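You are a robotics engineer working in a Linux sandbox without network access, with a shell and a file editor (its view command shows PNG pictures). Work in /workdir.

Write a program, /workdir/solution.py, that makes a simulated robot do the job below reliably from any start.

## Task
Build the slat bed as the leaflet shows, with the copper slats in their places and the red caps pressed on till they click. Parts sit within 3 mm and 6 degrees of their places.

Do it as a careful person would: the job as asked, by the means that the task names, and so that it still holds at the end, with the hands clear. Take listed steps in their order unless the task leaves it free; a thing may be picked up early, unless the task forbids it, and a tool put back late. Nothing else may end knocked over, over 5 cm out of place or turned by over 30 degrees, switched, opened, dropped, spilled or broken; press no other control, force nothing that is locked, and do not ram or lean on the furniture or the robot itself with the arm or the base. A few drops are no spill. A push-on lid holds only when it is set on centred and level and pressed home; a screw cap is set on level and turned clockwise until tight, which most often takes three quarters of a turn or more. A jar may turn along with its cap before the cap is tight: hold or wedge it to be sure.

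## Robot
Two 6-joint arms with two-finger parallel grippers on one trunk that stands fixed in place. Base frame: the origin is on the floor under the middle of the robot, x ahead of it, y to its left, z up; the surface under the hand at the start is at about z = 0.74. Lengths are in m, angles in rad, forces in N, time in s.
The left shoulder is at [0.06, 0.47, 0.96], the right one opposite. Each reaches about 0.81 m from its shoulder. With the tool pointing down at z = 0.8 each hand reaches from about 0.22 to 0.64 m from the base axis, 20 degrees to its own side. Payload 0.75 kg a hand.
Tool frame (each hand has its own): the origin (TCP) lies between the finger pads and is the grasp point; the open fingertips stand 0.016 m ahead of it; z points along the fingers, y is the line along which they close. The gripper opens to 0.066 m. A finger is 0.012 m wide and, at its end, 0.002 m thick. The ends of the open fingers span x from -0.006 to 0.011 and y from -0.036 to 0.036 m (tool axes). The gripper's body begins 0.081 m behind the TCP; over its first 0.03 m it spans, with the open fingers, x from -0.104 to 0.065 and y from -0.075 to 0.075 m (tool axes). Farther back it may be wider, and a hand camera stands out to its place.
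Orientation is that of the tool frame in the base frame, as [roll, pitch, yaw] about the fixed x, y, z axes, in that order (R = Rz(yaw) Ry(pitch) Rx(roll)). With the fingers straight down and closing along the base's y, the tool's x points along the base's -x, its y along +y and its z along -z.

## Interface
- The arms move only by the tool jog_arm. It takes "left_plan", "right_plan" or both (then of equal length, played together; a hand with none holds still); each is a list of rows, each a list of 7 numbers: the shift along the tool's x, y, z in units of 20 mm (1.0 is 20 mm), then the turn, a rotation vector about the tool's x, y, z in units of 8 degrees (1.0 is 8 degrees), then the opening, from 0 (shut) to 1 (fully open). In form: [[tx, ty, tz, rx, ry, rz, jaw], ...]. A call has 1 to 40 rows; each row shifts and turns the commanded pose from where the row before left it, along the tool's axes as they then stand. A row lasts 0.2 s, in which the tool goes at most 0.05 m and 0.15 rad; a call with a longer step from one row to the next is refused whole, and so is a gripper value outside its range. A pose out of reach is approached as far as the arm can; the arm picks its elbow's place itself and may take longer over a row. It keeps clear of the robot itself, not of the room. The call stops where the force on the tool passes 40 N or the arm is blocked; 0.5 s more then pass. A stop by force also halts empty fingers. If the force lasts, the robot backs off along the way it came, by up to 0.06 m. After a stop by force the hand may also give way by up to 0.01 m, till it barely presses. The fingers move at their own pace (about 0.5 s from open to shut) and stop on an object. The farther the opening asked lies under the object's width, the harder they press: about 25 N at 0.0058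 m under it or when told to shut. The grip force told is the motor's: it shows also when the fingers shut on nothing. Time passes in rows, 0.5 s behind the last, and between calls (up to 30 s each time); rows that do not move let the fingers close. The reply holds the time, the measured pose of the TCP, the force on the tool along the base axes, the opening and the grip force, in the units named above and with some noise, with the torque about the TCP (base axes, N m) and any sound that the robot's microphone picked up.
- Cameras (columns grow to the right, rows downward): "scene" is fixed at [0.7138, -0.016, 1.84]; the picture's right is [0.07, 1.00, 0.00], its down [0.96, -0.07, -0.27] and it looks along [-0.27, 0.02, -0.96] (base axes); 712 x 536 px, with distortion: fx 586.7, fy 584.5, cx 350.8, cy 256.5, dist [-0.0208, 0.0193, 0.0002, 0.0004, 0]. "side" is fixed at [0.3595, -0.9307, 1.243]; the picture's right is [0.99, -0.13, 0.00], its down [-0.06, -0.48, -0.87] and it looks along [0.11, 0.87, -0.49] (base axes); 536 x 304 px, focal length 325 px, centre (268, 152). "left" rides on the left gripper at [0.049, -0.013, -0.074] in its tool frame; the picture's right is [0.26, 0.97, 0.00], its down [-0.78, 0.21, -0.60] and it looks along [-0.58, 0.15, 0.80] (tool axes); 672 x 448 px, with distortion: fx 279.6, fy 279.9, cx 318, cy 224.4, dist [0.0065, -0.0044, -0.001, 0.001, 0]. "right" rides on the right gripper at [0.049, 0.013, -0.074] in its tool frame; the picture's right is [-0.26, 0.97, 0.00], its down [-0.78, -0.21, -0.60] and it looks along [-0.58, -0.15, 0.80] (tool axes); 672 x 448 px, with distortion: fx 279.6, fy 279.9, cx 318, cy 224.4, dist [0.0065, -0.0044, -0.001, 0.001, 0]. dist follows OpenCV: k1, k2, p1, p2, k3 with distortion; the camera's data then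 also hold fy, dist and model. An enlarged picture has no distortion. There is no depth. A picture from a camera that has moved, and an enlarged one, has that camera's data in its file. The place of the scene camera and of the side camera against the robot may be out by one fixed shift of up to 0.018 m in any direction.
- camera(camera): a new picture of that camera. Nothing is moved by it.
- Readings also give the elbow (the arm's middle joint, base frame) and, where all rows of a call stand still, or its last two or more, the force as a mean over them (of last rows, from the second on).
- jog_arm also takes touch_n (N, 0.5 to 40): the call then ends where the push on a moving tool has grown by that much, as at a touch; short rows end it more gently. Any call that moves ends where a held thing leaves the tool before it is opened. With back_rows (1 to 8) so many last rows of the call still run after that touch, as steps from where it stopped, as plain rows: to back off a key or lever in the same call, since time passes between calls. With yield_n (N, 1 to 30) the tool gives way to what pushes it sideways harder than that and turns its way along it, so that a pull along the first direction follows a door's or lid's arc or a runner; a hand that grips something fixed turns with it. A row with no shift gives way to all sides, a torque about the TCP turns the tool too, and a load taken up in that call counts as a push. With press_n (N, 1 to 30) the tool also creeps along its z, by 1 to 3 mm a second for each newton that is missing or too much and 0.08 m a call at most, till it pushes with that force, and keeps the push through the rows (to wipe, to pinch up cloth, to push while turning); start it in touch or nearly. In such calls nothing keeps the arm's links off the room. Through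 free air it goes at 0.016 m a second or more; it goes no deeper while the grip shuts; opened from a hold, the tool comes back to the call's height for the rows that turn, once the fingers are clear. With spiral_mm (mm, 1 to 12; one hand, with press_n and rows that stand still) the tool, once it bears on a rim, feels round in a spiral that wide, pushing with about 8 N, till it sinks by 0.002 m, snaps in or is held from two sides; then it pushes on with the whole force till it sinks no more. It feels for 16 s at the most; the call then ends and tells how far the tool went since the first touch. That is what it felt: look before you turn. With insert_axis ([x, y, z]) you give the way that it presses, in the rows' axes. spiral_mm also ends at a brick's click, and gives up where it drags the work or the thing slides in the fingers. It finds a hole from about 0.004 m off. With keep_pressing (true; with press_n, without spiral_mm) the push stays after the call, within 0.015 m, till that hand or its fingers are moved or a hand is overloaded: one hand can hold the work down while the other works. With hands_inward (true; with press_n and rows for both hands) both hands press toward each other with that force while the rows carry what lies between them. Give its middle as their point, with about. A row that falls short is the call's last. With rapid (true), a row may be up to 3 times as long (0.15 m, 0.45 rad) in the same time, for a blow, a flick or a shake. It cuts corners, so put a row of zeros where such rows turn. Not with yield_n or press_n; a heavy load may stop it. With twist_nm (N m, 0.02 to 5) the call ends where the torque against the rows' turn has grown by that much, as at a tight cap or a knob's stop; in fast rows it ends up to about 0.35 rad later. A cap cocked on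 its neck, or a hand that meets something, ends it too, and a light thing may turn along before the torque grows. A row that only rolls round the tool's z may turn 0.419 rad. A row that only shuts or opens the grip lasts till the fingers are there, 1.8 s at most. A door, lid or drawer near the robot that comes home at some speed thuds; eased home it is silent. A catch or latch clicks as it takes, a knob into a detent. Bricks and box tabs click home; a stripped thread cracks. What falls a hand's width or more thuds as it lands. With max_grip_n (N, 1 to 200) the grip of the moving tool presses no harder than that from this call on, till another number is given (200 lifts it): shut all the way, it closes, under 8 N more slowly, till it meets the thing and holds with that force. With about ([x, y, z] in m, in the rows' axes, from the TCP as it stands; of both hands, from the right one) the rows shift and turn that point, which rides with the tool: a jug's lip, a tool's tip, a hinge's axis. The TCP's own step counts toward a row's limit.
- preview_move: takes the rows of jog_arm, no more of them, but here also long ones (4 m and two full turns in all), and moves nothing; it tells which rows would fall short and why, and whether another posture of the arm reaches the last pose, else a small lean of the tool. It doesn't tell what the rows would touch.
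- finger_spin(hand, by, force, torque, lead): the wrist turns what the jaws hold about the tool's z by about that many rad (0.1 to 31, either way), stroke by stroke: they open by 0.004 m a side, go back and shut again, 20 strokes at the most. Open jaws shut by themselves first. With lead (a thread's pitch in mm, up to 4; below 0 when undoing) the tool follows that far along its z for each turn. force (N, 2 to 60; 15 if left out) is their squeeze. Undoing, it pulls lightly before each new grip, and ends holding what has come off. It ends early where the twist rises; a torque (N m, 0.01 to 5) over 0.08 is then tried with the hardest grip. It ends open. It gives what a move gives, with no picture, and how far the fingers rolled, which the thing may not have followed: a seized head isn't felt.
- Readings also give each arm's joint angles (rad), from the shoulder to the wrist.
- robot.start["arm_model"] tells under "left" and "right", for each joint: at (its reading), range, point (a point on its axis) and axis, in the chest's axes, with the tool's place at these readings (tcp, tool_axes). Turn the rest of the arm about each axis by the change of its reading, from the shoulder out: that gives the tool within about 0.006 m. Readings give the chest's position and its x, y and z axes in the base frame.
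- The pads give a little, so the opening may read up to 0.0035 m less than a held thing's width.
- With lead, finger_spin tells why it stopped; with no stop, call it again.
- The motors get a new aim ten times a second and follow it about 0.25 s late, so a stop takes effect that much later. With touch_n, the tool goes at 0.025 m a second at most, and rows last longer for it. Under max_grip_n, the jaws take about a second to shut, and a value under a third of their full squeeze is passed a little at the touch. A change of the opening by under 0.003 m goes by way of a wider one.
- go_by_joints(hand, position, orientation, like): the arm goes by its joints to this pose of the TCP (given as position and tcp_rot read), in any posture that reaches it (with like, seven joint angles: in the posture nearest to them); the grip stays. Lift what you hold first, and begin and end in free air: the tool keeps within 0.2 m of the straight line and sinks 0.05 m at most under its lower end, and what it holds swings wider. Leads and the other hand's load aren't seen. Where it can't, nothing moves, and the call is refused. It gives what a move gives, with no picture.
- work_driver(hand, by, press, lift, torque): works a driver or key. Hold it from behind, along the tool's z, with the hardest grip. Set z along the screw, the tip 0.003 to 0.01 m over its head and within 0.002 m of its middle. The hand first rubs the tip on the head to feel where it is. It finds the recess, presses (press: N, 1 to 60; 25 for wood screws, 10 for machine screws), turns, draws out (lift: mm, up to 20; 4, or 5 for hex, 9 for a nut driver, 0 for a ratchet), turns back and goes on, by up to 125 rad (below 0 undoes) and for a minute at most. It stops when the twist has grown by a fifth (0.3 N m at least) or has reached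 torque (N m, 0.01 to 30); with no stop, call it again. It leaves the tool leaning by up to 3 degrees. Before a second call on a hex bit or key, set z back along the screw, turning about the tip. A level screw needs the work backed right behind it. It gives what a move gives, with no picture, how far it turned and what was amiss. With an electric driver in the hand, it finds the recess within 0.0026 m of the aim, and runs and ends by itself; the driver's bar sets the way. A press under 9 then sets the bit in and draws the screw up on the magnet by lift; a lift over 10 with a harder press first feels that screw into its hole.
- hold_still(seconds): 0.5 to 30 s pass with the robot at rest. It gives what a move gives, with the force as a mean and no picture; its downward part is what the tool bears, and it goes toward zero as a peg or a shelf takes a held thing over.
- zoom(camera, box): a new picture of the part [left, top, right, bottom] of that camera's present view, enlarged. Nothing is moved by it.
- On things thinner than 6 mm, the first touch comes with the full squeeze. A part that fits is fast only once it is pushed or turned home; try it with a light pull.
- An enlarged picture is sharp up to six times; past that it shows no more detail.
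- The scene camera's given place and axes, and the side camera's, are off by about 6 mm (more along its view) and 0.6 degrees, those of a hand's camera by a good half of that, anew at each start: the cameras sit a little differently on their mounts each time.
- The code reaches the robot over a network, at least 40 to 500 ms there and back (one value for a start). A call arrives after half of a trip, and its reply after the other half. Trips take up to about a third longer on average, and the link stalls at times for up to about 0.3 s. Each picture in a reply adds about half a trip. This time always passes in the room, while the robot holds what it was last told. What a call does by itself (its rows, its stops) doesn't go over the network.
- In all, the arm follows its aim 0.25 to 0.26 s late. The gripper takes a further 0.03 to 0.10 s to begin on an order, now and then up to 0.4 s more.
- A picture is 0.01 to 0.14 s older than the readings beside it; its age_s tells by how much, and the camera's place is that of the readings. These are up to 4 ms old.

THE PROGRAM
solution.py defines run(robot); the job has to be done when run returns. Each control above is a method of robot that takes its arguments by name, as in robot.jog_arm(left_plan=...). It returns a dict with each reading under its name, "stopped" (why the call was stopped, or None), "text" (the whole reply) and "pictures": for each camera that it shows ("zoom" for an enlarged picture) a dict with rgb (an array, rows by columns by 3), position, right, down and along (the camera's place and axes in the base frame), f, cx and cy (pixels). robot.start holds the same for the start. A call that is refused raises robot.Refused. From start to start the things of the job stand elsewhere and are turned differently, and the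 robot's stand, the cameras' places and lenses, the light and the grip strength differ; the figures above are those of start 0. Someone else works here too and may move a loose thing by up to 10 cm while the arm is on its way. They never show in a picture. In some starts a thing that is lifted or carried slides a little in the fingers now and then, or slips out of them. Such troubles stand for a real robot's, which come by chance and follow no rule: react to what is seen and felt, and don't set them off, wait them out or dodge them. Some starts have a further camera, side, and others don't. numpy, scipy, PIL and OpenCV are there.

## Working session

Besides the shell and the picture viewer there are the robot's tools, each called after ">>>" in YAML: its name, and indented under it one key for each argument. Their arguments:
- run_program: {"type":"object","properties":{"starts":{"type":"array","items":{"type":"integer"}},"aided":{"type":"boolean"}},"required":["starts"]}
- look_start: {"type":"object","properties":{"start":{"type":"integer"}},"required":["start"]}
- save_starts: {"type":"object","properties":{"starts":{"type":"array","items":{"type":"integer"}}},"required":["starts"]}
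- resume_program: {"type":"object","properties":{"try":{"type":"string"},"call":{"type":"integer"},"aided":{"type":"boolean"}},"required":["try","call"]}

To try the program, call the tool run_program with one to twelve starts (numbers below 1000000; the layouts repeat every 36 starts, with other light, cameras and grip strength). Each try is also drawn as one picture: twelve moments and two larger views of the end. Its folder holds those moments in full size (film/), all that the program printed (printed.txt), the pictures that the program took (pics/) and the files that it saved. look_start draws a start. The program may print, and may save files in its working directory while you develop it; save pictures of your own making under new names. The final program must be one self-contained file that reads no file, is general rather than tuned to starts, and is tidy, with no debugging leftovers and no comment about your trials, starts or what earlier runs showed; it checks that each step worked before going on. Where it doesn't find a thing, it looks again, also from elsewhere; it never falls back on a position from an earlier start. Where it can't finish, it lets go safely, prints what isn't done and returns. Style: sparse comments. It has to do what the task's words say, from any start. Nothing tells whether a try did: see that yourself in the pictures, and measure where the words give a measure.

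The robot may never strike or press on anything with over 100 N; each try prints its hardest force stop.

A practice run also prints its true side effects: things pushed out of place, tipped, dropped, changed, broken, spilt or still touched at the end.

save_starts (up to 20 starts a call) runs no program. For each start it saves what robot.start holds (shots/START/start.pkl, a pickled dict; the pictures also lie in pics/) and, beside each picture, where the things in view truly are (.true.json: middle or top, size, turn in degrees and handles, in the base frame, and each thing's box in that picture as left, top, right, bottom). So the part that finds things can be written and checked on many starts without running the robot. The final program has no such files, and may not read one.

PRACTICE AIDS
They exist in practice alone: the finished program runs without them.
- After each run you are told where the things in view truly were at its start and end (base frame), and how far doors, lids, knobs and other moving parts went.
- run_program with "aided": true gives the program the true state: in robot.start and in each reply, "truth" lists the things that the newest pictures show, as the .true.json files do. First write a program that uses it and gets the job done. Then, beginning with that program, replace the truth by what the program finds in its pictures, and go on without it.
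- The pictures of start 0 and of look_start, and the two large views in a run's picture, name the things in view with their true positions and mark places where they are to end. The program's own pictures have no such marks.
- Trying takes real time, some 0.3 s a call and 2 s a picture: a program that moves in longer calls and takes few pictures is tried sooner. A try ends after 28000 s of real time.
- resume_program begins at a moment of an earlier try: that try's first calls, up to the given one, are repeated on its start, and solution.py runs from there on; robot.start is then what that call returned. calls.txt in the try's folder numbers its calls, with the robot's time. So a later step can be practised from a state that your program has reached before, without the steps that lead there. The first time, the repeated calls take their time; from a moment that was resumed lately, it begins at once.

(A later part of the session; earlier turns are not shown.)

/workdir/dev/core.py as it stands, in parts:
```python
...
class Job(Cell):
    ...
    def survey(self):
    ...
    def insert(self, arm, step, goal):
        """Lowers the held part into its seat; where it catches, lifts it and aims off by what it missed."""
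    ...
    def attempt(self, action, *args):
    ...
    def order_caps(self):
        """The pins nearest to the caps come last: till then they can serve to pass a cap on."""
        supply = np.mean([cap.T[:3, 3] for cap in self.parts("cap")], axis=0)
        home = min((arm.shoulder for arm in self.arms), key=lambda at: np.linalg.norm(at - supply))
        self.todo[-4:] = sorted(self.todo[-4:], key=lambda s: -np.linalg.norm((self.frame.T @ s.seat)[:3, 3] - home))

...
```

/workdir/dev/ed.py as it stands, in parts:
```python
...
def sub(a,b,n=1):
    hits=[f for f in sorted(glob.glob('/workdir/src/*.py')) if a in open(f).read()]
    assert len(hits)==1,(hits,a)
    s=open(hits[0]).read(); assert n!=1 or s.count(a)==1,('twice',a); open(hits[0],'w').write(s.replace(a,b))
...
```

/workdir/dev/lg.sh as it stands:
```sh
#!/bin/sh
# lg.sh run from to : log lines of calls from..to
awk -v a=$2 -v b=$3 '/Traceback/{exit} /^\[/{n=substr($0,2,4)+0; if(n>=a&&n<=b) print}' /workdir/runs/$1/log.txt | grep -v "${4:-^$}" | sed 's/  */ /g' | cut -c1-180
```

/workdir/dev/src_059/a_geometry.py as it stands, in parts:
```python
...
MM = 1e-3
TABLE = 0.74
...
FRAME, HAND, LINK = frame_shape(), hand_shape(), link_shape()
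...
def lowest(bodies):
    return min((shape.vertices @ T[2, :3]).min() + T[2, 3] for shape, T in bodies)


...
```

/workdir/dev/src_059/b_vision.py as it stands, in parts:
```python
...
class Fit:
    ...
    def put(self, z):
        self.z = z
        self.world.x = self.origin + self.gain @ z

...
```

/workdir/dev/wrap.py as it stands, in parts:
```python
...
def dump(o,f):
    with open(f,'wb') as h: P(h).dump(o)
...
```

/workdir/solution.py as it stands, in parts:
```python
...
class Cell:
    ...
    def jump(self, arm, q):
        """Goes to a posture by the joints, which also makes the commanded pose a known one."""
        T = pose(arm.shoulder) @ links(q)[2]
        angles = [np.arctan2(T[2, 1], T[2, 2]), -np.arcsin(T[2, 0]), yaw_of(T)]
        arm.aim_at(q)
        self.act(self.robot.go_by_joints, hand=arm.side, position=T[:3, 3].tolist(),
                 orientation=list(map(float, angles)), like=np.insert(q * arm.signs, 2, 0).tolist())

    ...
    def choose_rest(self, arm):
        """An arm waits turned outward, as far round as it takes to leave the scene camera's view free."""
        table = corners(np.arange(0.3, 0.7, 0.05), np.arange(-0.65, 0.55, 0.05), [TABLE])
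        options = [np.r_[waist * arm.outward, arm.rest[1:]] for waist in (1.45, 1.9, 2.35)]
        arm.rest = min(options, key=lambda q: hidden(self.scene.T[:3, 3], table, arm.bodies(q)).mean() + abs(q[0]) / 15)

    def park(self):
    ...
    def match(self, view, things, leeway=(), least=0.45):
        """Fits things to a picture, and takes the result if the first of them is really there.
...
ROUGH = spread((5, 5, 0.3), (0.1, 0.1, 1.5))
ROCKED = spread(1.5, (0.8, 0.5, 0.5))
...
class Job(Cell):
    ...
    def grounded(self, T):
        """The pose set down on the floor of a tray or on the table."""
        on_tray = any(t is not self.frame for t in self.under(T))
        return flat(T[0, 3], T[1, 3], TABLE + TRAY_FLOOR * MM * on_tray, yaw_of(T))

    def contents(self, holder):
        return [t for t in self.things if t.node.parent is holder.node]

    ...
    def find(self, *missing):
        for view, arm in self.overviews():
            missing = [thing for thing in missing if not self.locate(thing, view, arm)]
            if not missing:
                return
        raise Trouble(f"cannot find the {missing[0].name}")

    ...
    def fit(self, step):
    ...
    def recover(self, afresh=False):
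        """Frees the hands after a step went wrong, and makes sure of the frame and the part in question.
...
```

View /workdir/v/f3144.png

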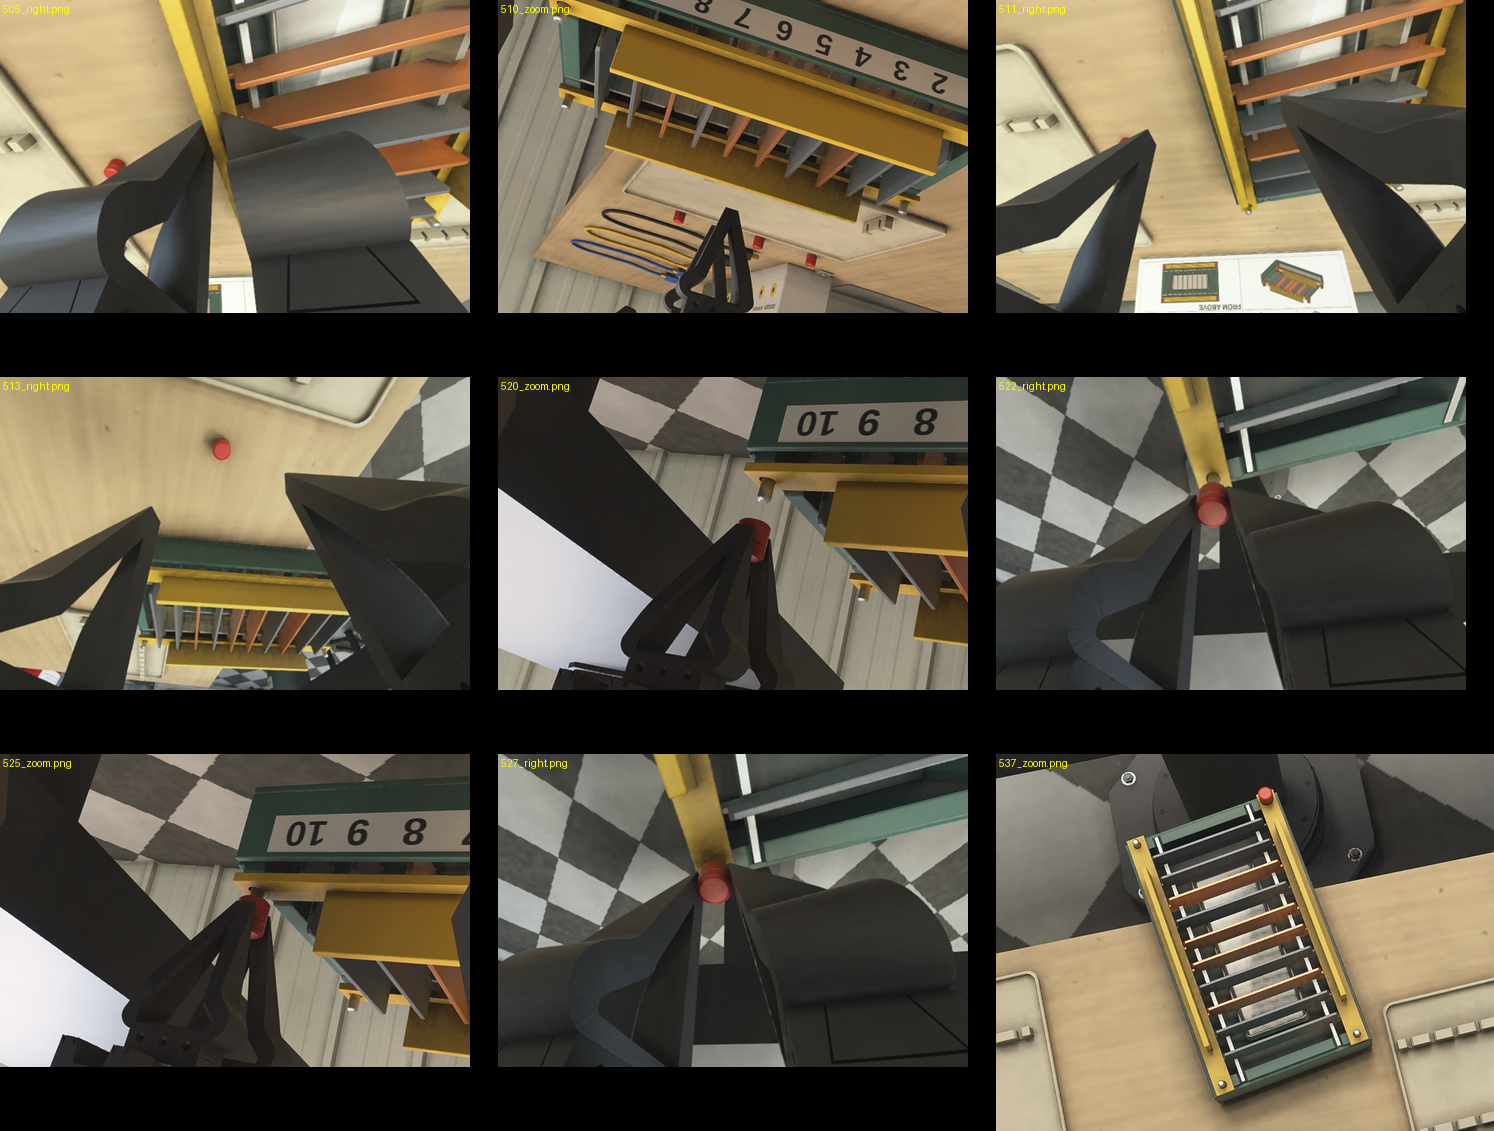

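View /workdir/v/f3166.png

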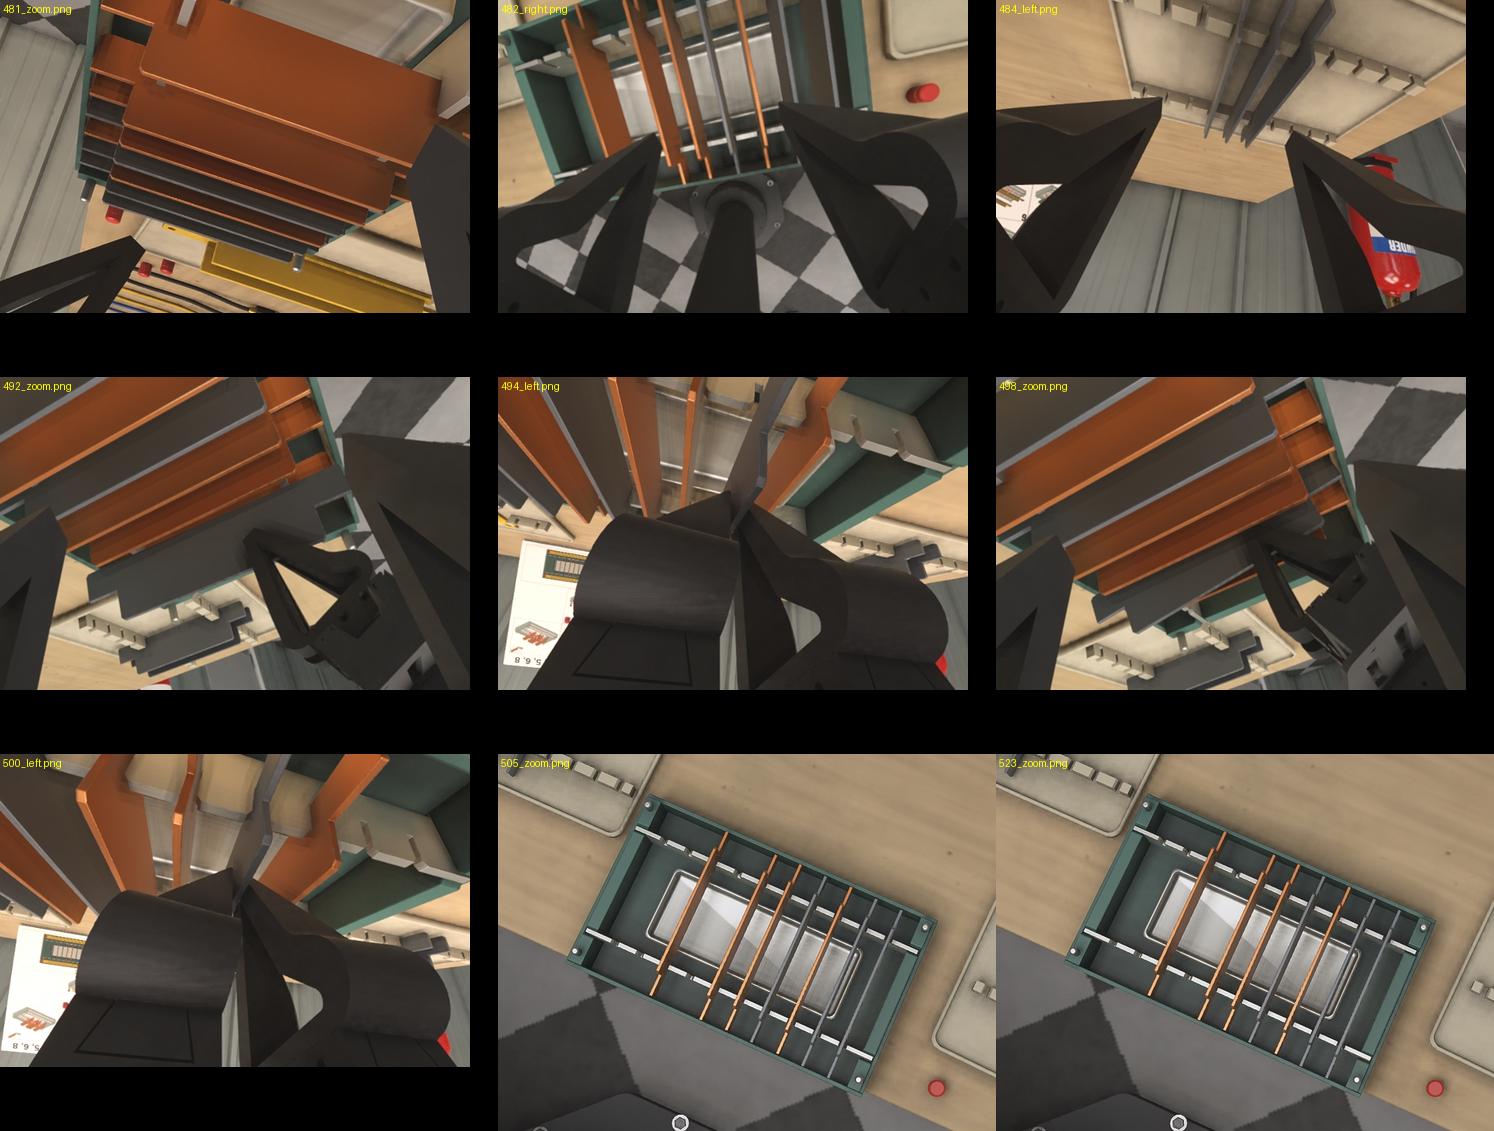

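```bash
cd /workdir; cat > /tmp/e1.py <<'EOF'
from ed import sub
sub('''        for arm in self.arms:
            self.jump(arm, arm.rest)
            self.choose_rest(arm)
        self.adrift = False
        self.park()
''','''        self.adrift = False
        for arm in self.arms:
            with contextlib.suppress(Trouble):      # parking then takes the arm there row by row
                self.jump(arm, arm.rest)
            self.choose_rest(arm)
        self.park()
''')
sub('''        sunk = lowest([(shape, fit.T)]) < TABLE - 4 * MM
''','''        sunk = lowest([(shape, fit.T)]) < TABLE - (15 if shape is FRAME else 4) * MM      # it may dip over the edge
''')
sub('''            if not self.match(view, [thing] + self.contents(thing), [(thing.node, ROUGH)]):
                self.find(thing)
''','''            if not self.match(view, [thing] + self.contents(thing), [(thing.node, ROUGH), (thing.node, ROCKED)]):
                thing.homes = [(thing.T, None)]
                self.find(thing)
''')
sub('''            elif leaning := [slat''','''            elif any(arm.held for arm in self.arms):
                self.put_back(loose[0])
                self.recover()
            elif leaning := [slat''')
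sub('''    def stand_up(self, slat):''','''    def put_back(self, part):
        T, holder = part.homes[0]
        return self.put(part, holder.T @ T if holder else T)

    def stand_up(self, slat):''')
sub('''                if arm.held:
                    part, (T, holder) = arm.held, arm.held.homes[0]
                    if not self.put(part, holder.T @ T if holder else T):
                        self.put(part, self.grounded(part.T))
''','''                if arm.held and not self.put_back(arm.held):
                    self.put(arm.held, self.grounded(arm.held.T))
''')
EOF
PYTHONPATH=dev python /tmp/e1.py; sh dev/build.sh; sed -n 90,175p dev/wrap.py; grep -n "Kind(" -A3 src/*.py | head -70; grep -n "homes" src/a_geometry.py src/b_vision.py; cp dev/solution_wrapper.py solution.py
```

```text
        for v,k in zip(views,keep): v.log,v.maps=k
        q,QUIET[0]=QUIET[0],True
        try: r=oal(s,part,views)
        finally: QUIET[0]=q
        log('ALIGN',part.name,'hunt' if q else 'hold',round(r*1e3),full(part.T))
        if r: print(f'[{N[0]}] align',part.name,'hunt' if q else 'hold',round(r*1e3))
        if not q:
            for v in views: s.fit_to(v,[part])
        return r
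    Job.align=align
    def init(s,view,things,*a,**k):
        if QUIET[0]: return oi(s,view,things,*a,**k)
        job=SPY[0].job; FITS[0]+=1; tag=f'f/{N[0]:04d}_{FITS[0]:03d}'
        if SAVE: 
            rgb,lg,maps=view.rgb,view.log,view.maps; view.log=None; view.maps={}
            dump((job,view,things,cv2.imencode('.png',rgb)[1].tobytes()),tag+'.pkl'); view.log,view.maps=lg,maps
        t0=time.time(); before=things[0].T; oi(s,view,things,*a,**k)
        keep=s.world.x.copy(); s.world.x=s.origin+s.gain@s.z; after=things[0].T; s.world.x=keep
        cam=next((a.side for a in job.arms if view.node.parent is a.camera),'scene')
        txt=f'{cam} f{view.f:.0f} '+' '.join(f'{t.name[:2] if i else t.name}:{s.share[t]:.2f}/{s.count[t]}' for i,t in enumerate(things[:6]))+f' z2={s.z@s.z:.0f}'
        log('fit',tag[2:],txt,'d',(after-before)[:3,3]*1e3,fmt(after),'%.1fs'%(time.time()-t0)); overlay(s,tag+'.jpg',txt)
    Fit.__init__=init
    def trace(cls,name,show=None,ck=False):
        f=getattr(cls,name,None)
        if f is None: return
        @functools.wraps(f)
        def g(s,*a,**k):
            SPY[0].job=s
            if ck: dump(s,f'ck_{NOW[0]:.2f}.pkl'); log('CK',f'{NOW[0]:.2f}')
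            log(name,*[getattr(x,'side',None) or getattr(x,'name',None) or (fmt(x) if getattr(x,'shape',0)==(4,4) else '') for x in a]); DEPTH[0]+=1
            try:
                r=f(s,*a,**k)
                if show: log('->',name,show(s,r,*a))
                return r
            except FAULTS as e:
                if not hasattr(e,'told'): e.told=1; log('TROUBLE',e,'' if isinstance(e,Trouble) else traceback.format_exc().replace('Traceback','TB')); print(f'[{N[0]}] T:' if isinstance(e,Trouble) else f'[{N[0]}] VALUEERROR',str(e)[:90])
                raise
            finally: DEPTH[0]-=1
        setattr(cls,name,g)
    for n in 'check_hold put stand_up survey calibrate poise take release watch insert set_down move_cap stand_cap relay press slide grasp find locate recover'.split(): trace(Job,n)
    trace(Job,'place_frame'); trace(Job,'fit'); trace(Job,'fasten',lambda s,r,c,g:(c.clicked,s.offsets(c,g.seat).mean(0)*1e3)); trace(Job,'hunt',lambda s,r,p:(r,full(p.T),p.node.parent is not None))
    trace(Job,'frame_goal',lambda s,r:r is not None and fmt(s.frame.T)+fmt(r))
    trace(Job,'route',lambda s,r,*a:r and [(l.arm.side,gname(l.end.grip),'%.1f'%l.end.cost) for l in r])
    trace(Job,'inspect',lambda s,r,arm,p,*a:fmt(inv(s.frame.T)@p.T)+' doubt %.2f'%(1e3*doubt(p.node,s.frame.node,p.box())))
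    om=Arm.miss
    def miss(s,T,marks):
        r=om(s,T,marks); log('miss',(carry(s.T,marks)-carry(T,marks)).mean(0)*1e3,np.array(r)*1e3); return r
    Arm.miss=miss
    ol=Arm.lead
    def lead(s,postures):
        if len(postures): GOAL[s.side]=(postures[-1],s.q,s.held.name if s.held else '',sys._getframe(2).f_code.co_name)
        return ol(s,postures)
    Arm.lead=lead
    osend=Cell.send
    def send(s,aims,*a,**k):
        osend(s,aims,*a,**k)
        for arm in aims:
            g=GOAL.pop(arm.side,None)
            if g:
                MOVES.append((N[0],arm.side,*g,arm.q,arm.aim)); log('  err',(links(arm.q)[2]-links(g[0])[2])[:3,3]*1e3)
    Cell.send=send
SPY=[None]; SAVE=True
def run(robot,main=None):
    global LOG
    LOG=open('log.txt','w'); os.makedirs('f',exist_ok=True); patch(); spy=SPY[0]=Spy(robot); t0=time.time()
    try:
        if robot.start.get('time',1)>0:
            f=open('/workdir/dev/resume.txt').read().strip(); log('resume',f); NOW[0]=float(f.split('ck_')[1][:-4])
            job=load(f,spy); job.__dict__.setdefault('part',None); [t.__dict__.setdefault('homes',[]) for t in job.things]; spy.job=job
            N[0]=int([l for l in open(os.path.dirname(f)+'/log.txt') if f"CK {NOW[0]:.2f}" in l][0][1:5])
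        else: job=Job(spy); spy.job=job
        (main or Job.build)(job)
    except Exception as e:
        log(traceback.format_exc()); print('EXC',repr(e)[:200],traceback.extract_tb(e.__traceback__)[-1][1:3])
    job=spy.job
    if job:
        dump(job,'end.pkl'); pickle.dump(MOVES,open('moves.pkl','wb'))
        for t in job.things: log('end',t.name,fmt(t.T),fmt(inv(job.frame.T)@t.T) if t.seat is not None else '')
        print('calls',N[0],'sim %.0fs'%NOW[0],'real %.0fs'%(time.time()-t0),'todo',len(job.todo))
src/a_geometry.py:371:PAN = Kind("pan", pan_shape(), 2, 10, 1.3, (Spot((-40, -20, 0, 20, 40), (35.8, -35.8), 4.5, 2.7, 18),))
src/a_geometry.py:372:COMB = Kind("comb", comb_shape(), 2, 7, 3.2, (
src/a_geometry.py-373-    Spot((-26, 0, 26), (0,), 16, 4, 16), Spot((-26, 26), (0,), 19, 4, 15, 0.3), *fallen_spots(4, COMB_TOP, 0.5)))
src/a_geometry.py:374:SLAT = Kind("slat", slat_shape(), 2, 7, 1.2, (
src/a_geometry.py-375-    Spot((-40, -27, -14, 0, 14, 27, 40), (0,), 18, 2.6, 13), *fallen_spots(2.6, 39.6, 1.2, (-48, -26, 0, 26, 48))))
src/a_geometry.py:376:FENCE = Kind("fence", fence_shape(), 2, 6, 1.7, (
src/a_geometry.py-377-    Spot((-50, -25, 0, 25, 50), (0,), 15, 5.6, 18), *fallen_spots(5.6, 35.3, 1.5)))
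src/a_geometry.py:378:CAP = Kind("cap", cap_shape(), 12, 10, 0, (
src/a_geometry.py-379-    *(Spot((0,), (0,), tip, 16, 20, cost) for tip, cost in ((3, 0), (7, 1), (10.6, 3))),
src/a_geometry.py-380-    Spot((-3.5,), (0,), 4, 16, 20, 3.5),
src/a_geometry.py-381-    *(Spot((0,), (CAP_TOP / 2,), tip, 16, 16, MAKESHIFT + (tip > -4), np.pi / 2, 0, heading)
--
src/a_geometry.py:386:LONG_WALL = Kind("wall", FRAME, 2, 10, 0, (Spot((-110, -75, -40, 0, 40, 75, 110), (88.2, -88.2), 20, 3.6, 18),))
src/a_geometry.py:387:END_WALL = Kind("end", FRAME, 2, 10, 0, (Spot((-32, 0, 32), (144, -144), 27, 16, 18),))
src/a_geometry.py:388:SLAT_END = Kind("slat", SLAT.shape, 2, 7, 0, tuple(Spot((-77, -81), (0,), tip, 2.6, 6, tip / 6) for tip in (3, 6, 9)))
src/a_geometry.py-389-
src/a_geometry.py-390-
src/a_geometry.py-391-def depths(shape, points):
src/b_vision.py:77:        self.seat, self.homes, self.clicked = None, [], False
```

```bash
cd /workdir; cat > solution.py <<'EOF'
import sys,os
sys.path.insert(0, '/workdir/dev')
import wrap
from core import *
def main(job):
    cwd=os.getcwd(); wrap.SAVE=False; ov=wrap.overlay
    wrap.overlay=lambda *a: ov(*a) if wrap.SAVE else None
    oc=Job.choose
    def choose(s,step):
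        if wrap.SAVE: wrap.dump(s,f'choose_{wrap.N[0]:04d}.pkl')
        return oc(s,step)
    Job.choose=choose
    job.survey()
    print('surveyed',cwd,job.frame.T[:3,3])
    if '3164' in cwd: return
    for arm in job.arms: job.attempt(job.calibrate,arm)
    job.attempt(job.find_caps); job.attempt(job.place_frame); job.order_caps()
    first,last=(9,8) if '3166' in cwd else (4,3)
    while len(job.todo)>last:
        wrap.SAVE=len(job.todo)<=first
        job.attempt(job.fit,job.todo[0]); job.todo.pop(0)
def run(robot): wrap.run(robot,main)
EOF
grep -l "cwd\|getcwd" dev/*.py | head; ls runs/058_start3030 | head -5
```

```text
dev/wrap.py
align_0088.pkl
align_0099.pkl
align_0169.pkl
align_0182.pkl
calls.pkl
```

>>> run_program:
  starts: [3144,3166,3164]

```text
start 3144: the program ran to its end; ended at 1050 s after 503 calls; force stops 0; side effects: none; picture: runs/060_start3144/film.png
truly, at the start (base frame, m): slat frame middle [0.558, -0.03, 0.773], turned -171.0 degrees; slag pan middle [0.628, -0.441, 0.755], turned 2.0 degrees; slat comb middle [0.571, -0.253, 0.768], turned 2.0 degrees; slat comb middle [0.572, -0.283, 0.768], turned 2.0 degrees; steel slat middle [0.616, 0.293, 0.769], turned 2.0 degrees; steel slat middle [0.617, 0.267, 0.769], turned 2.0 degrees; copper slat middle [0.613, 0.397, 0.769], turned 2.0 degrees; steel slat middle [0.618, 0.241, 0.769], turned 2.0 degrees; copper slat middle [0.614, 0.371, 0.769], turned 2.0 degrees; copper slat middle [0.614, 0.345, 0.769], turned 2.0 degrees; steel slat middle [0.618, 0.215, 0.769], turned 2.0 degrees; copper slat middle [0.615, 0.319, 0.769], turned 2.0 degrees; steel slat middle [0.619, 0.189, 0.769], turned 2.0 degrees; steel slat middle [0.62, 0.163, 0.769], turned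 2.0 degrees; fence middle [0.573, -0.326, 0.763], turned 2.0 degrees; fence middle [0.574, -0.371, 0.763], turned 2.0 degrees
truly, at the end (base frame, m): slat frame middle [0.427, 0.008, 0.771], turned -171.0 degrees; slag pan middle [0.427, 0.009, 0.755], turned 9.0 degrees; slat comb middle [0.418, 0.062, 0.766], turned 9.0 degrees; slat comb middle [0.435, -0.045, 0.767], turned 9.0 degrees; steel slat middle [0.542, 0.027, 0.79], turned -81.0 degrees; steel slat middle [0.516, 0.023, 0.79], turned -81.0 degrees; copper slat middle [0.491, 0.018, 0.789], turned -81.0 degrees; steel slat middle [0.465, 0.015, 0.789], turned -81.0 degrees; copper slat middle [0.439, 0.01, 0.788], turned -81.0 degrees; copper slat middle [0.414, 0.006, 0.788], turned -81.0 degrees; steel slat middle [0.388, 0.003, 0.787], turned -81.0 degrees; copper slat middle [0.362, -0.001, 0.787], turned -81.0 degrees; steel slat middle [0.337, -0.005, 0.786], turned -81.0 degrees; steel slat middle [0.311, -0.01, 0.786], turned -81.0 degrees; fence middle [0.415, 0.084, 0.806], turned 9.0 degrees; fence middle [0.438, -0.066, 0.806], turned 9.0 degrees
surveyed /workdir/runs/060_start3144 [ 0.5 -0.   0.7]
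[224] T: the copper slat does not sit right
calls 503 sim 1049s real 947s todo 3

start 3166: the program ran to its end; ended at 1220 s after 481 calls; force stops 0; side effects: none; picture: runs/060_start3166/film.png
truly, at the start (base frame, m): slat frame middle [0.613, -0.103, 0.773], turned -90.0 degrees; slag pan middle [0.649, -0.499, 0.755], turned -2.0 degrees; slat comb middle [0.604, -0.308, 0.768], turned -2.0 degrees; slat comb middle [0.603, -0.338, 0.768], turned -2.0 degrees; steel slat middle [0.593, 0.236, 0.769], turned 0.0 degrees; steel slat middle [0.593, 0.21, 0.769], turned 0.0 degrees; copper slat middle [0.593, 0.34, 0.769], turned 0.0 degrees; steel slat middle [0.593, 0.184, 0.769], turned 0.0 degrees; copper slat middle [0.593, 0.314, 0.769], turned 0.0 degrees; copper slat middle [0.593, 0.288, 0.769], turned 0.0 degrees; steel slat middle [0.593, 0.158, 0.769], turned 0.0 degrees; copper slat middle [0.593, 0.262, 0.769], turned 0.0 degrees; steel slat middle [0.593, 0.132, 0.769], turned 0.0 degrees; steel slat middle [0.593, 0.106, 0.769], turned 0.0 degrees; fence middle [0.601, -0.381, 0.763], turned -2.0 degrees; fence middle [0.6, -0.426, 0.763], turned -2.0 degrees
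truly, at the end (base frame, m): slat frame middle [0.454, -0.083, 0.773], turned -90.0 degrees; slag pan middle [0.454, -0.083, 0.757], turned 90.0 degrees; slat comb middle [0.401, -0.083, 0.768], turned 90.0 degrees; slat comb middle [0.509, -0.083, 0.768], turned 90.0 degrees; steel slat middle [0.593, 0.236, 0.769], turned 0.0 degrees; steel slat middle [0.593, 0.21, 0.769], turned 0.0 degrees; copper slat middle [0.453, -0.018, 0.79], turned 0.0 degrees; steel slat middle [0.453, -0.044, 0.79], turned 0.0 degrees; copper slat middle [0.454, -0.07, 0.79], turned 180.0 degrees; copper slat middle [0.453, -0.096, 0.79], turned 180.0 degrees; steel slat middle [0.454, -0.122, 0.79], turned 180.0 degrees; copper slat middle [0.454, -0.148, 0.79], turned 180.0 degrees; steel slat middle [0.454, -0.174, 0.79], turned 180.0 degrees; steel slat middle [0.454, -0.2, 0.79], turned 180.0 degrees; fence middle [0.601, -0.381, 0.763], turned -2.0 degrees; fence middle [0.6, -0.426, 0.763], turned -2.0 degrees
surveyed /workdir/runs/060_start3166 [ 0.6 -0.1  0.7]
[52] T: the fingers missed the cap
[108] T: stopped in row 9 (right hand): the held thing left the tool; the commanded pose is now the
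[265] T: stopped in row 9 (left hand): the held thing left the tool; the commanded pose is now the 
[408] T: stopped in row 9 (left hand): the held thing left the tool; the commanded pose is now the 
calls 481 sim 1220s real 1021s todo 8

start 3164: the program ran to its end; ended at 28 s after 17 calls; force stops 0; side effects: none; picture: runs/060_start3164/film.png
truly, at the start (base frame, m): slat frame middle [0.52, -0.147, 0.773], turned -91.0 degrees; slag pan middle [0.537, -0.557, 0.755], turned 0.0 degrees; slat comb middle [0.485, -0.367, 0.768], turned 0.0 degrees; slat comb middle [0.485, -0.397, 0.768], turned 0.0 degrees; steel slat middle [0.469, 0.186, 0.769], turned 2.0 degrees; steel slat middle [0.47, 0.16, 0.769], turned 2.0 degrees; copper slat middle [0.465, 0.29, 0.769], turned 2.0 degrees; steel slat middle [0.471, 0.134, 0.769], turned 2.0 degrees; copper slat middle [0.466, 0.264, 0.769], turned 2.0 degrees; copper slat middle [0.467, 0.238, 0.769], turned 2.0 degrees; steel slat middle [0.472, 0.108, 0.769], turned 2.0 degrees; copper slat middle [0.468, 0.212, 0.769], turned 2.0 degrees; steel slat middle [0.473, 0.082, 0.769], turned 2.0 degrees; steel slat middle [0.474, 0.056, 0.769], turned 2.0 degrees; fence middle [0.485, -0.44, 0.763], turned 0.0 degrees; fence middle [0.485, -0.485, 0.763], turned 0.0 degrees
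truly, at the end (base frame, m): slat frame middle [0.52, -0.147, 0.773], turned -91.0 degrees; slag pan middle [0.537, -0.557, 0.755], turned 0.0 degrees; slat comb middle [0.485, -0.367, 0.768], turned 0.0 degrees; slat comb middle [0.485, -0.397, 0.768], turned 0.0 degrees; steel slat middle [0.469, 0.186, 0.769], turned 2.0 degrees; steel slat middle [0.47, 0.16, 0.769], turned 2.0 degrees; copper slat middle [0.465, 0.29, 0.769], turned 2.0 degrees; steel slat middle [0.471, 0.134, 0.769], turned 2.0 degrees; copper slat middle [0.466, 0.264, 0.769], turned 2.0 degrees; copper slat middle [0.467, 0.238, 0.769], turned 2.0 degrees; steel slat middle [0.472, 0.108, 0.769], turned 2.0 degrees; copper slat middle [0.468, 0.212, 0.769], turned 2.0 degrees; steel slat middle [0.473, 0.082, 0.769], turned 2.0 degrees; steel slat middle [0.474, 0.056, 0.769], turned 2.0 degrees; fence middle [0.485, -0.44, 0.763], turned 0.0 degrees; fence middle [0.485, -0.485, 0.763], turned 0.0 degrees
surveyed /workdir/runs/060_start3164 [ 0.5 -0.1  0.7]
calls 17 sim 18s real 22s todo 19
```

```bash
cd /workdir; cp dev/core.py solution.py; grep -n "REFUSED" runs/060_start3164/log.txt; echo ---; sh dev/lg.sh 060_start3144 465 510 '\. ' | cut -c1-170 | tail -75; ls runs/060_start3144/*.pkl runs/060_start3166/choose*.pkl
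```

```text
3:[   1]  REFUSED go_by_joints it found no way there; nothing moved
---
[ 466] fit 0466_287 left f1049 cap:0.68/26 fr:0.77/220 co:0.72/15 co:0.70/10 fe:0.81/88 fe:0.67/224 z2=2 d [-0.1 -0.1 -0.1] (272.9 56.5 795.2 | -171.4 t0.6) 0.3s
[ 468] fit 0468_288 right f280 cap:0.67/30 fr:0.72/195 co:0.80/64 co:0.52/2 fe:0.00/0 fe:0.70/100 z2=5 d [0.1 0.2 0.1] (273.1 56.5 794.8 | -171.6 t0.5) 0.1s
[ 468] -> inspect (-143.3 75.6 58.9 | 179.9 t0.7) doubt 0.14
[ 469] miss [0.3 1.1 1.7] [1.2 1.7]
[ 469] release right 
[ 470] route cap (555.7 99.7 797.5 | 8.6 t1.0)
[ 470] -> route [('left', 'x0 l-20 t3', '0.2')]
[ 470] take left cap (0.0 0.0 0.0 | 0.0 t0.1) 
[ 470] poise left cap (6.2 0.0 19.5 | 180.0 t20.0)
[ 474] fit 0474_289 left f280 cap:0.87/38 fr:0.72/221 co:0.77/62 st:0.85/109 pa:0.69/77 fe:0.87/110 z2=4 d [-0.2 -0.9 0.9] (273.1 56.8 793.6 | -171.6 t1.3) 0.2s
[ 474] grasp left cap (0.0 0.0 0.0 | 0.0 t0.1) 
[ 476] insert left cap (142.6 76.2 56.5 | 180.0 t0.0)
[ 477] watch right cap 
[ 478] inspect left cap
[ 480] fit 0480_290 right f1001 cap:0.71/17 fr:0.71/204 co:0.70/75 co:0.85/23 fe:0.87/65 fe:0.73/202 z2=4 d [ 0.5 0.2 -1.4] (555.1 99.7 817.6 | -171.4 t0.9) 0.2s
[ 482] fit 0482_291 left f280 cap:0.67/28 fr:0.79/195 co:0.78/32 co:0.88/17 fe:0.84/43 fe:0.75/167 z2=2 d [ 0.1 0.3 -0.2] (555.2 100.0 817.2 | -171.2 t0.4) 0.2s
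[ 482] -> inspect (142.4 76.6 76.3 | -179.8 t0.7) doubt 0.17
[ 483] inspect left cap
[ 485] fit 0485_292 right f987 cap:0.81/15 fr:0.71/192 co:0.70/114 co:0.87/31 fe:0.90/124 fe:0.71/202 z2=3 d [0.4 0.1 0.1] (555.8 99.9 800.7 | -171.4 t0.8) 0.3s
[ 487] -> inspect (142.9 76.2 59.5 | 180.0 t0.4) doubt 0.15
[ 488] miss [ 0.9 -0.6 1.4] [1.1 1.4]
[ 488] release left 
[ 491] inspect left cap
[ 492] fit 0492_294 right f978 cap:0.75/48 fr:0.69/193 co:0.72/123 co:0.85/31 fe:0.90/142 fe:0.73/198 z2=4 d [-0.1 3.4 -0.7] (556.9 102.5 796.6 | -171.4 t2.0) 0.2s
[ 493] fit 0493_296 left f280 cap:0.83/38 fr:0.81/226 co:0.85/63 co:0.81/23 fe:0.87/43 fe:0.84/248 z2=4 d [-0.4 -2.8 2.6] (556.4 99.7 799.3 | -171.5 t2.9) 0.3s
[ 493] -> inspect (143.3 76.1 58.4 | 179.9 t2.1) doubt 0.42
[ 493] fasten cap cap
[ 493] press cap cap
[ 496] miss [ 0.8 0.3 -1.3] [0.9 1.3]
[ 497] miss [ 0.8 0.3 -1.3] [0.8 1.3]
[ 501] inspect left cap
[ 502] fit 0502_297 right f986 cap:0.77/48 fr:0.72/190 co:0.73/115 co:0.85/31 fe:0.89/131 fe:0.71/191 z2=5 d [ 0.5 1.5 -3.6] (557.0 101.2 795.7 | -171.5 t2.3) 0.3s
[ 503] fit 0503_298 left f280 cap:0.74/40 fr:0.85/173 co:0.81/26 co:0.71/36 fe:0.86/54 fe:0.84/220 z2=3 d [-0.5 -1.7 0.6] (556.5 99.5 796.3 | -171.5 t2.0) 0.3s
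[ 503] -> inspect (143.3 76.0 55.4 | 179.9 t1.1) doubt 0.38
[ 503] end frame (427.1 3.1 738.5 | 8.6 t1.0) 
[ 503] end tray (572.2 -366.4 740.5 | 1.5 t0.1) 
[ 503] end rack (616.8 274.4 740.2 | 1.6 t0.0) 
[ 503] end comb (418.3 56.7 747.7 | -171.4 t1.0) (-0.6 54.3 9.3 | -180.0 t0.0)
[ 503] end comb (435.0 -50.5 747.9 | 8.7 t1.0) (0.0 -54.3 9.3 | 0.1 t0.1)
[ 503] end steel slat (310.5 -14.5 766.5 | -81.5 t0.9) (-117.4 -0.1 30.1 | -90.1 t0.2)
[ 503] end steel slat (336.6 -10.5 766.9 | -81.2 t1.0) (-91.0 0.0 30.0 | -89.7 t0.1)
[ 503] end steel slat (387.9 -2.7 767.7 | -81.3 t1.0) (-39.1 0.0 29.9 | -89.9 t0.1)
[ 503] end steel slat (464.9 9.3 769.0 | -81.4 t0.9) (38.9 0.4 29.8 | -89.9 t0.1)
[ 503] end steel slat (516.0 16.8 770.7 | -81.4 t4.7) (90.6 0.2 30.6 | -90.0 t3.7)
[ 503] end steel slat (541.9 21.2 770.3 | -81.5 t1.0) (116.8 0.7 29.8 | -90.0 t0.0)
[ 503] end copper slat (361.7 -6.4 767.2 | -81.2 t0.9) (-65.5 0.3 29.8 | -89.7 t0.2)
[ 503] end copper slat (413.6 0.5 768.0 | -81.5 t0.8) (-13.2 -0.7 29.7 | -90.0 t0.2)
[ 503] end copper slat (439.2 5.1 768.4 | -81.5 t1.1) (12.8 0.1 29.7 | -90.1 t0.1)
[ 503] end copper slat (490.7 13.1 769.6 | -81.3 t0.6) (65.0 0.3 30.0 | -89.9 t0.4)
[ 503] end pan (426.2 3.8 745.5 | 8.5 t1.1) (-0.6 0.8 7.1 | -0.1 t0.1)
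[ 503] end fence (437.5 -71.5 788.8 | 8.5 t1.1) (0.1 -75.4 50.2 | -0.0 t0.5)
[ 503] end fence (414.7 79.1 788.3 | 8.6 t1.0) (-0.1 76.9 50.0 | 0.0 t0.2)
[ 503] end cap (556.5 99.5 796.3 | -171.5 t2.0) (143.3 76.0 55.4 | 179.9 t1.1)
[ 503] end cap (501.5 -549.2 740.0 | 1.5 t0.0) 
[ 503] end cap (627.6 -553.3 740.0 | 1.5 t0.0) 
[ 503] end cap (717.8 -559.1 740.0 | 1.5 t0.0) 
runs/060_start3144/align_0097.pkl
runs/060_start3144/align_0398.pkl
runs/060_start3144/align_0425.pkl
runs/060_start3144/calls.pkl
runs/060_start3144/choose_0453.pkl
runs/060_start3144/end.pkl
runs/060_start3144/hunt_0237.pkl
runs/060_start3144/moves.pkl
runs/060_start3166/choose_0458.pkl
```

```bash
cd /workdir; sh dev/lg.sh 060_start3166 425 485 'hol' | cut -c1-170 | tail -70
```

```text
[ 453] . jog r n4 F[-1.7 -0.7 4.8] o2.3 err [0.6 0.7 2. ]
[ 453] miss [0.6 0.7 2.1] [1. 2.1]
[ 453] release right 
[ 454] . jog r n4 F[-1.8 -1.4 2.4] o8.8 
[ 455] . jog r n11 F[ 1.5 1. -6.5] o8.8 err [0.5 1.1 0.2]
[ 456] . jog r n4 F[ 1.8 3.1 -4.3] o66.0 
[ 456] inspect right steel slat
[ 457] fit 0457_212 left f956 steel slat:0.75/135 fr:0.80/180 co:0.78/28 co:0.81/46 z2=1 d [-0.1 0.3 0.2] (460.5 -111.0 770.3 | -179.9 t0.8) 0.2s
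[ 458] fit 0458_213 right f280 steel slat:0.76/156 fr:0.79/374 co:0.76/80 co:0.72/193 z2=5 d [ 0.1 -0.5 -0.4] (460.5 -111.5 770.0 | -179.5 t0.2) 0.1s
[ 458] -> inspect (-39.1 -0.3 30.0 | 90.0 t0.2) doubt 0.25
[ 458] fit steel slat
[ 458] route steel slat (459.6 -33.5 769.6 | -179.5 t0.0)
[ 458] -> route [('left', 'x-27 l28 t18', '1.4')]
[ 458] take left steel slat (0.0 0.0 0.0 | -0.0 t0.0) 
[ 458] poise left steel slat (-29.0 -0.0 37.3 | 180.0 t28.0)
[ 459] . jog l n30 F[-5.7 6. 1.7] o66.0 err [-0.7 0.9 -0.4]
[ 460] fit 0460_214 left f280 steel slat:0.66/100 ra:0.69/181 st:0.72/111 z2=3 d [ 0.1 -0. -0. ] (596.6 195.5 748.9 | 0.3 t0.1) 0.2s
[ 460] grasp left steel slat (0.0 0.0 0.0 | -0.0 t0.0) 
[ 461] . jog l n14 F[-8.6 4.5 3.4] o14.9 err [-0.1 -0.6 0. ]
[ 461] miss [-0.1 -0.6 0.1] [0.6 0.1]
[ 462] . jog l n4 F[-7.8 5.2 3.3] o2.6 
[ 462] insert left steel slat (39.0 0.0 29.6 | -90.0 t0.0)
[ 463] . jog r n40 F[ 6.1 -5.5 -0.2] o66.0 
[ 464] . jog r n19 F[ 0.3 -5.5 -0.5] o66.0 err [-0.6 -0.6 -1.6]
[ 465] . jog l n25 F[ 0.6 -2.2 2.6] o2.4 err [-1.5 -2.1 0.5]
[ 465] watch right steel slat 
[ 466] . jog r n40 F[-3. -1.8 1.8] o66.0 err [ 1.1 -0.1 1.2]
[ 466] inspect left steel slat
[ 468] fit 0468_215 right f662 steel slat:0.78/173 fr:0.81/151 co:0.50/5 co:0.73/12 z2=1 d [ 0.2 -0.3 0. ] (457.8 -35.0 798.4 | 0.1 t0.7) 0.2s
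[ 470] fit 0470_216 left f280 steel slat:0.75/98 fr:0.83/140 co:0.72/205 co:0.59/10 z2=5 d [ 0. -0.3 0.2] (457.6 -35.1 798.2 | 0.2 t0.9) 0.1s
[ 470] -> inspect (37.4 2.0 58.2 | -90.3 t0.9) doubt 0.32
[ 471] . jog l n7 F[ 1.4 -1.7 2. ] o2.4 err [-0.4 0.2 -0.3]
[ 471] inspect left steel slat
[ 473] fit 0473_217 right f675 steel slat:0.67/134 fr:0.82/200 co:0.68/5 co:0.79/30 z2=2 d [ 0.2 0.2 -0.3] (458.9 -33.2 774.2 | 0.4 t0.6) 0.2s
[ 475] fit 0475_218 left f280 steel slat:0.66/94 fr:0.80/109 co:0.66/272 co:0.98/1 z2=4 d [-0.1 -0.3 0.1] (458.5 -33.2 773.7 | 0.4 t0.6) 0.2s
[ 475] -> inspect (39.3 1.0 33.7 | -90.1 t0.6) doubt 0.26
[ 476] . jog l n4 F[-2.4 4.2 5.2] o2.5 err [ 0.1 -0.8 1.8]
[ 476] miss [ 0.1 -0.8 1.8] [0.8 1.8]
[ 476] release left 
[ 477] . jog l n4 F[ 2. -3.4 2.5] o9.0 
[ 478] . jog l n11 F[ 1.7 -1.1 -5.3] o9.0 err [-2.2 -0.9 -1.9]
[ 479] . jog l n4 F[ 5.2 -8.6 -4.4] o65.8 
[ 479] inspect left steel slat
[ 480] fit 0480_219 right f678 steel slat:0.66/148 fr:0.83/277 co:0.64/30 co:0.75/32 z2=2 d [0.3 0.2 0.3] (458.9 -34.0 770.2 | 0.8 t0.7) 0.1s
[ 480] fit 0480_220 right f678 steel slat:0.69/146 fr:0.83/275 co:0.64/30 co:0.76/32 z2=4 d [-0.9 0.3 1.4] (457.7 -33.9 771.3 | 2.9 t3.6) 0.1s
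[ 480] fit 0480_221 right f678 steel slat:0.68/149 fr:0.83/274 co:0.64/30 co:0.76/32 z2=1 d [-0.8 -1.9 2.1] (457.8 -36.0 772.0 | 2.0 t2.3) 0.1s
[ 481] fit 0481_222 left f280 steel slat:0.77/107 fr:0.82/269 co:0.79/159 co:0.76/113 z2=4 d [ 0. 0.1 -0.3] (458.9 -33.9 769.9 | 0.4 t0.1) 0.1s
[ 481] -> inspect (38.5 0.7 29.9 | -90.1 t0.1) doubt 0.24
[ 481] end frame (459.9 -72.4 740.0 | 90.5 t0.0) 
[ 481] end tray (608.8 -404.1 740.6 | -1.3 t0.1) 
[ 481] end rack (595.8 234.9 740.0 | 0.4 t0.1) 
[ 481] end comb (406.4 -73.0 749.3 | 90.5 t0.1) (-0.1 53.5 9.3 | -0.0 t0.1)
[ 481] end comb (514.5 -72.4 749.2 | 90.4 t0.2) (-0.5 -54.6 9.3 | -0.1 t0.2)
[ 481] end steel slat (461.0 -189.9 769.9 | -179.8 t0.1) (-117.4 -0.1 30.0 | 89.7 t0.1)
[ 481] end steel slat (460.6 -163.4 769.8 | -179.8 t0.1) (-90.9 0.1 29.9 | 89.7 t0.1)
[ 481] end steel slat (460.5 -111.5 770.0 | -179.5 t0.2) (-39.1 -0.3 30.0 | 90.0 t0.2)
[ 481] end steel slat (458.9 -33.9 769.9 | 0.4 t0.1) (38.5 0.7 29.9 | -90.1 t0.1)
[ 481] end steel slat (596.3 221.7 748.8 | 0.4 t0.1) 
[ 481] end steel slat (596.1 247.8 748.7 | 0.4 t0.1) 
[ 481] end copper slat (460.1 -137.3 770.0 | 0.3 t0.1) (-64.9 0.4 30.0 | -90.2 t0.0)
[ 481] end copper slat (459.2 -85.5 769.9 | 0.3 t0.0) (-13.0 0.9 30.0 | -90.2 t0.0)
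[ 481] end copper slat (459.7 -59.4 769.9 | -179.6 t0.1) (13.0 0.1 29.9 | 89.9 t0.1)
[ 481] end copper slat (458.3 -7.8 770.0 | -179.6 t0.2) (64.7 1.0 30.0 | 89.9 t0.1)
[ 481] end pan (459.3 -72.9 746.8 | 90.1 t0.1) (-0.4 0.6 6.8 | -0.4 t0.1)
[ 481] end fence (608.9 -414.1 744.7 | -1.4 t0.1) 
[ 481] end fence (610.0 -369.2 744.9 | -1.4 t0.0) 
[ 481] end cap (407.9 -290.7 740.0 | 119.9 t0.0) 
[ 481] end cap (408.5 -426.1 740.0 | -1.3 t0.0) 
[ 481] end cap (472.3 -643.1 740.0 | -1.3 t0.0) 
[ 481] end cap (492.0 -580.4 740.0 | -1.3 t0.0) 
```

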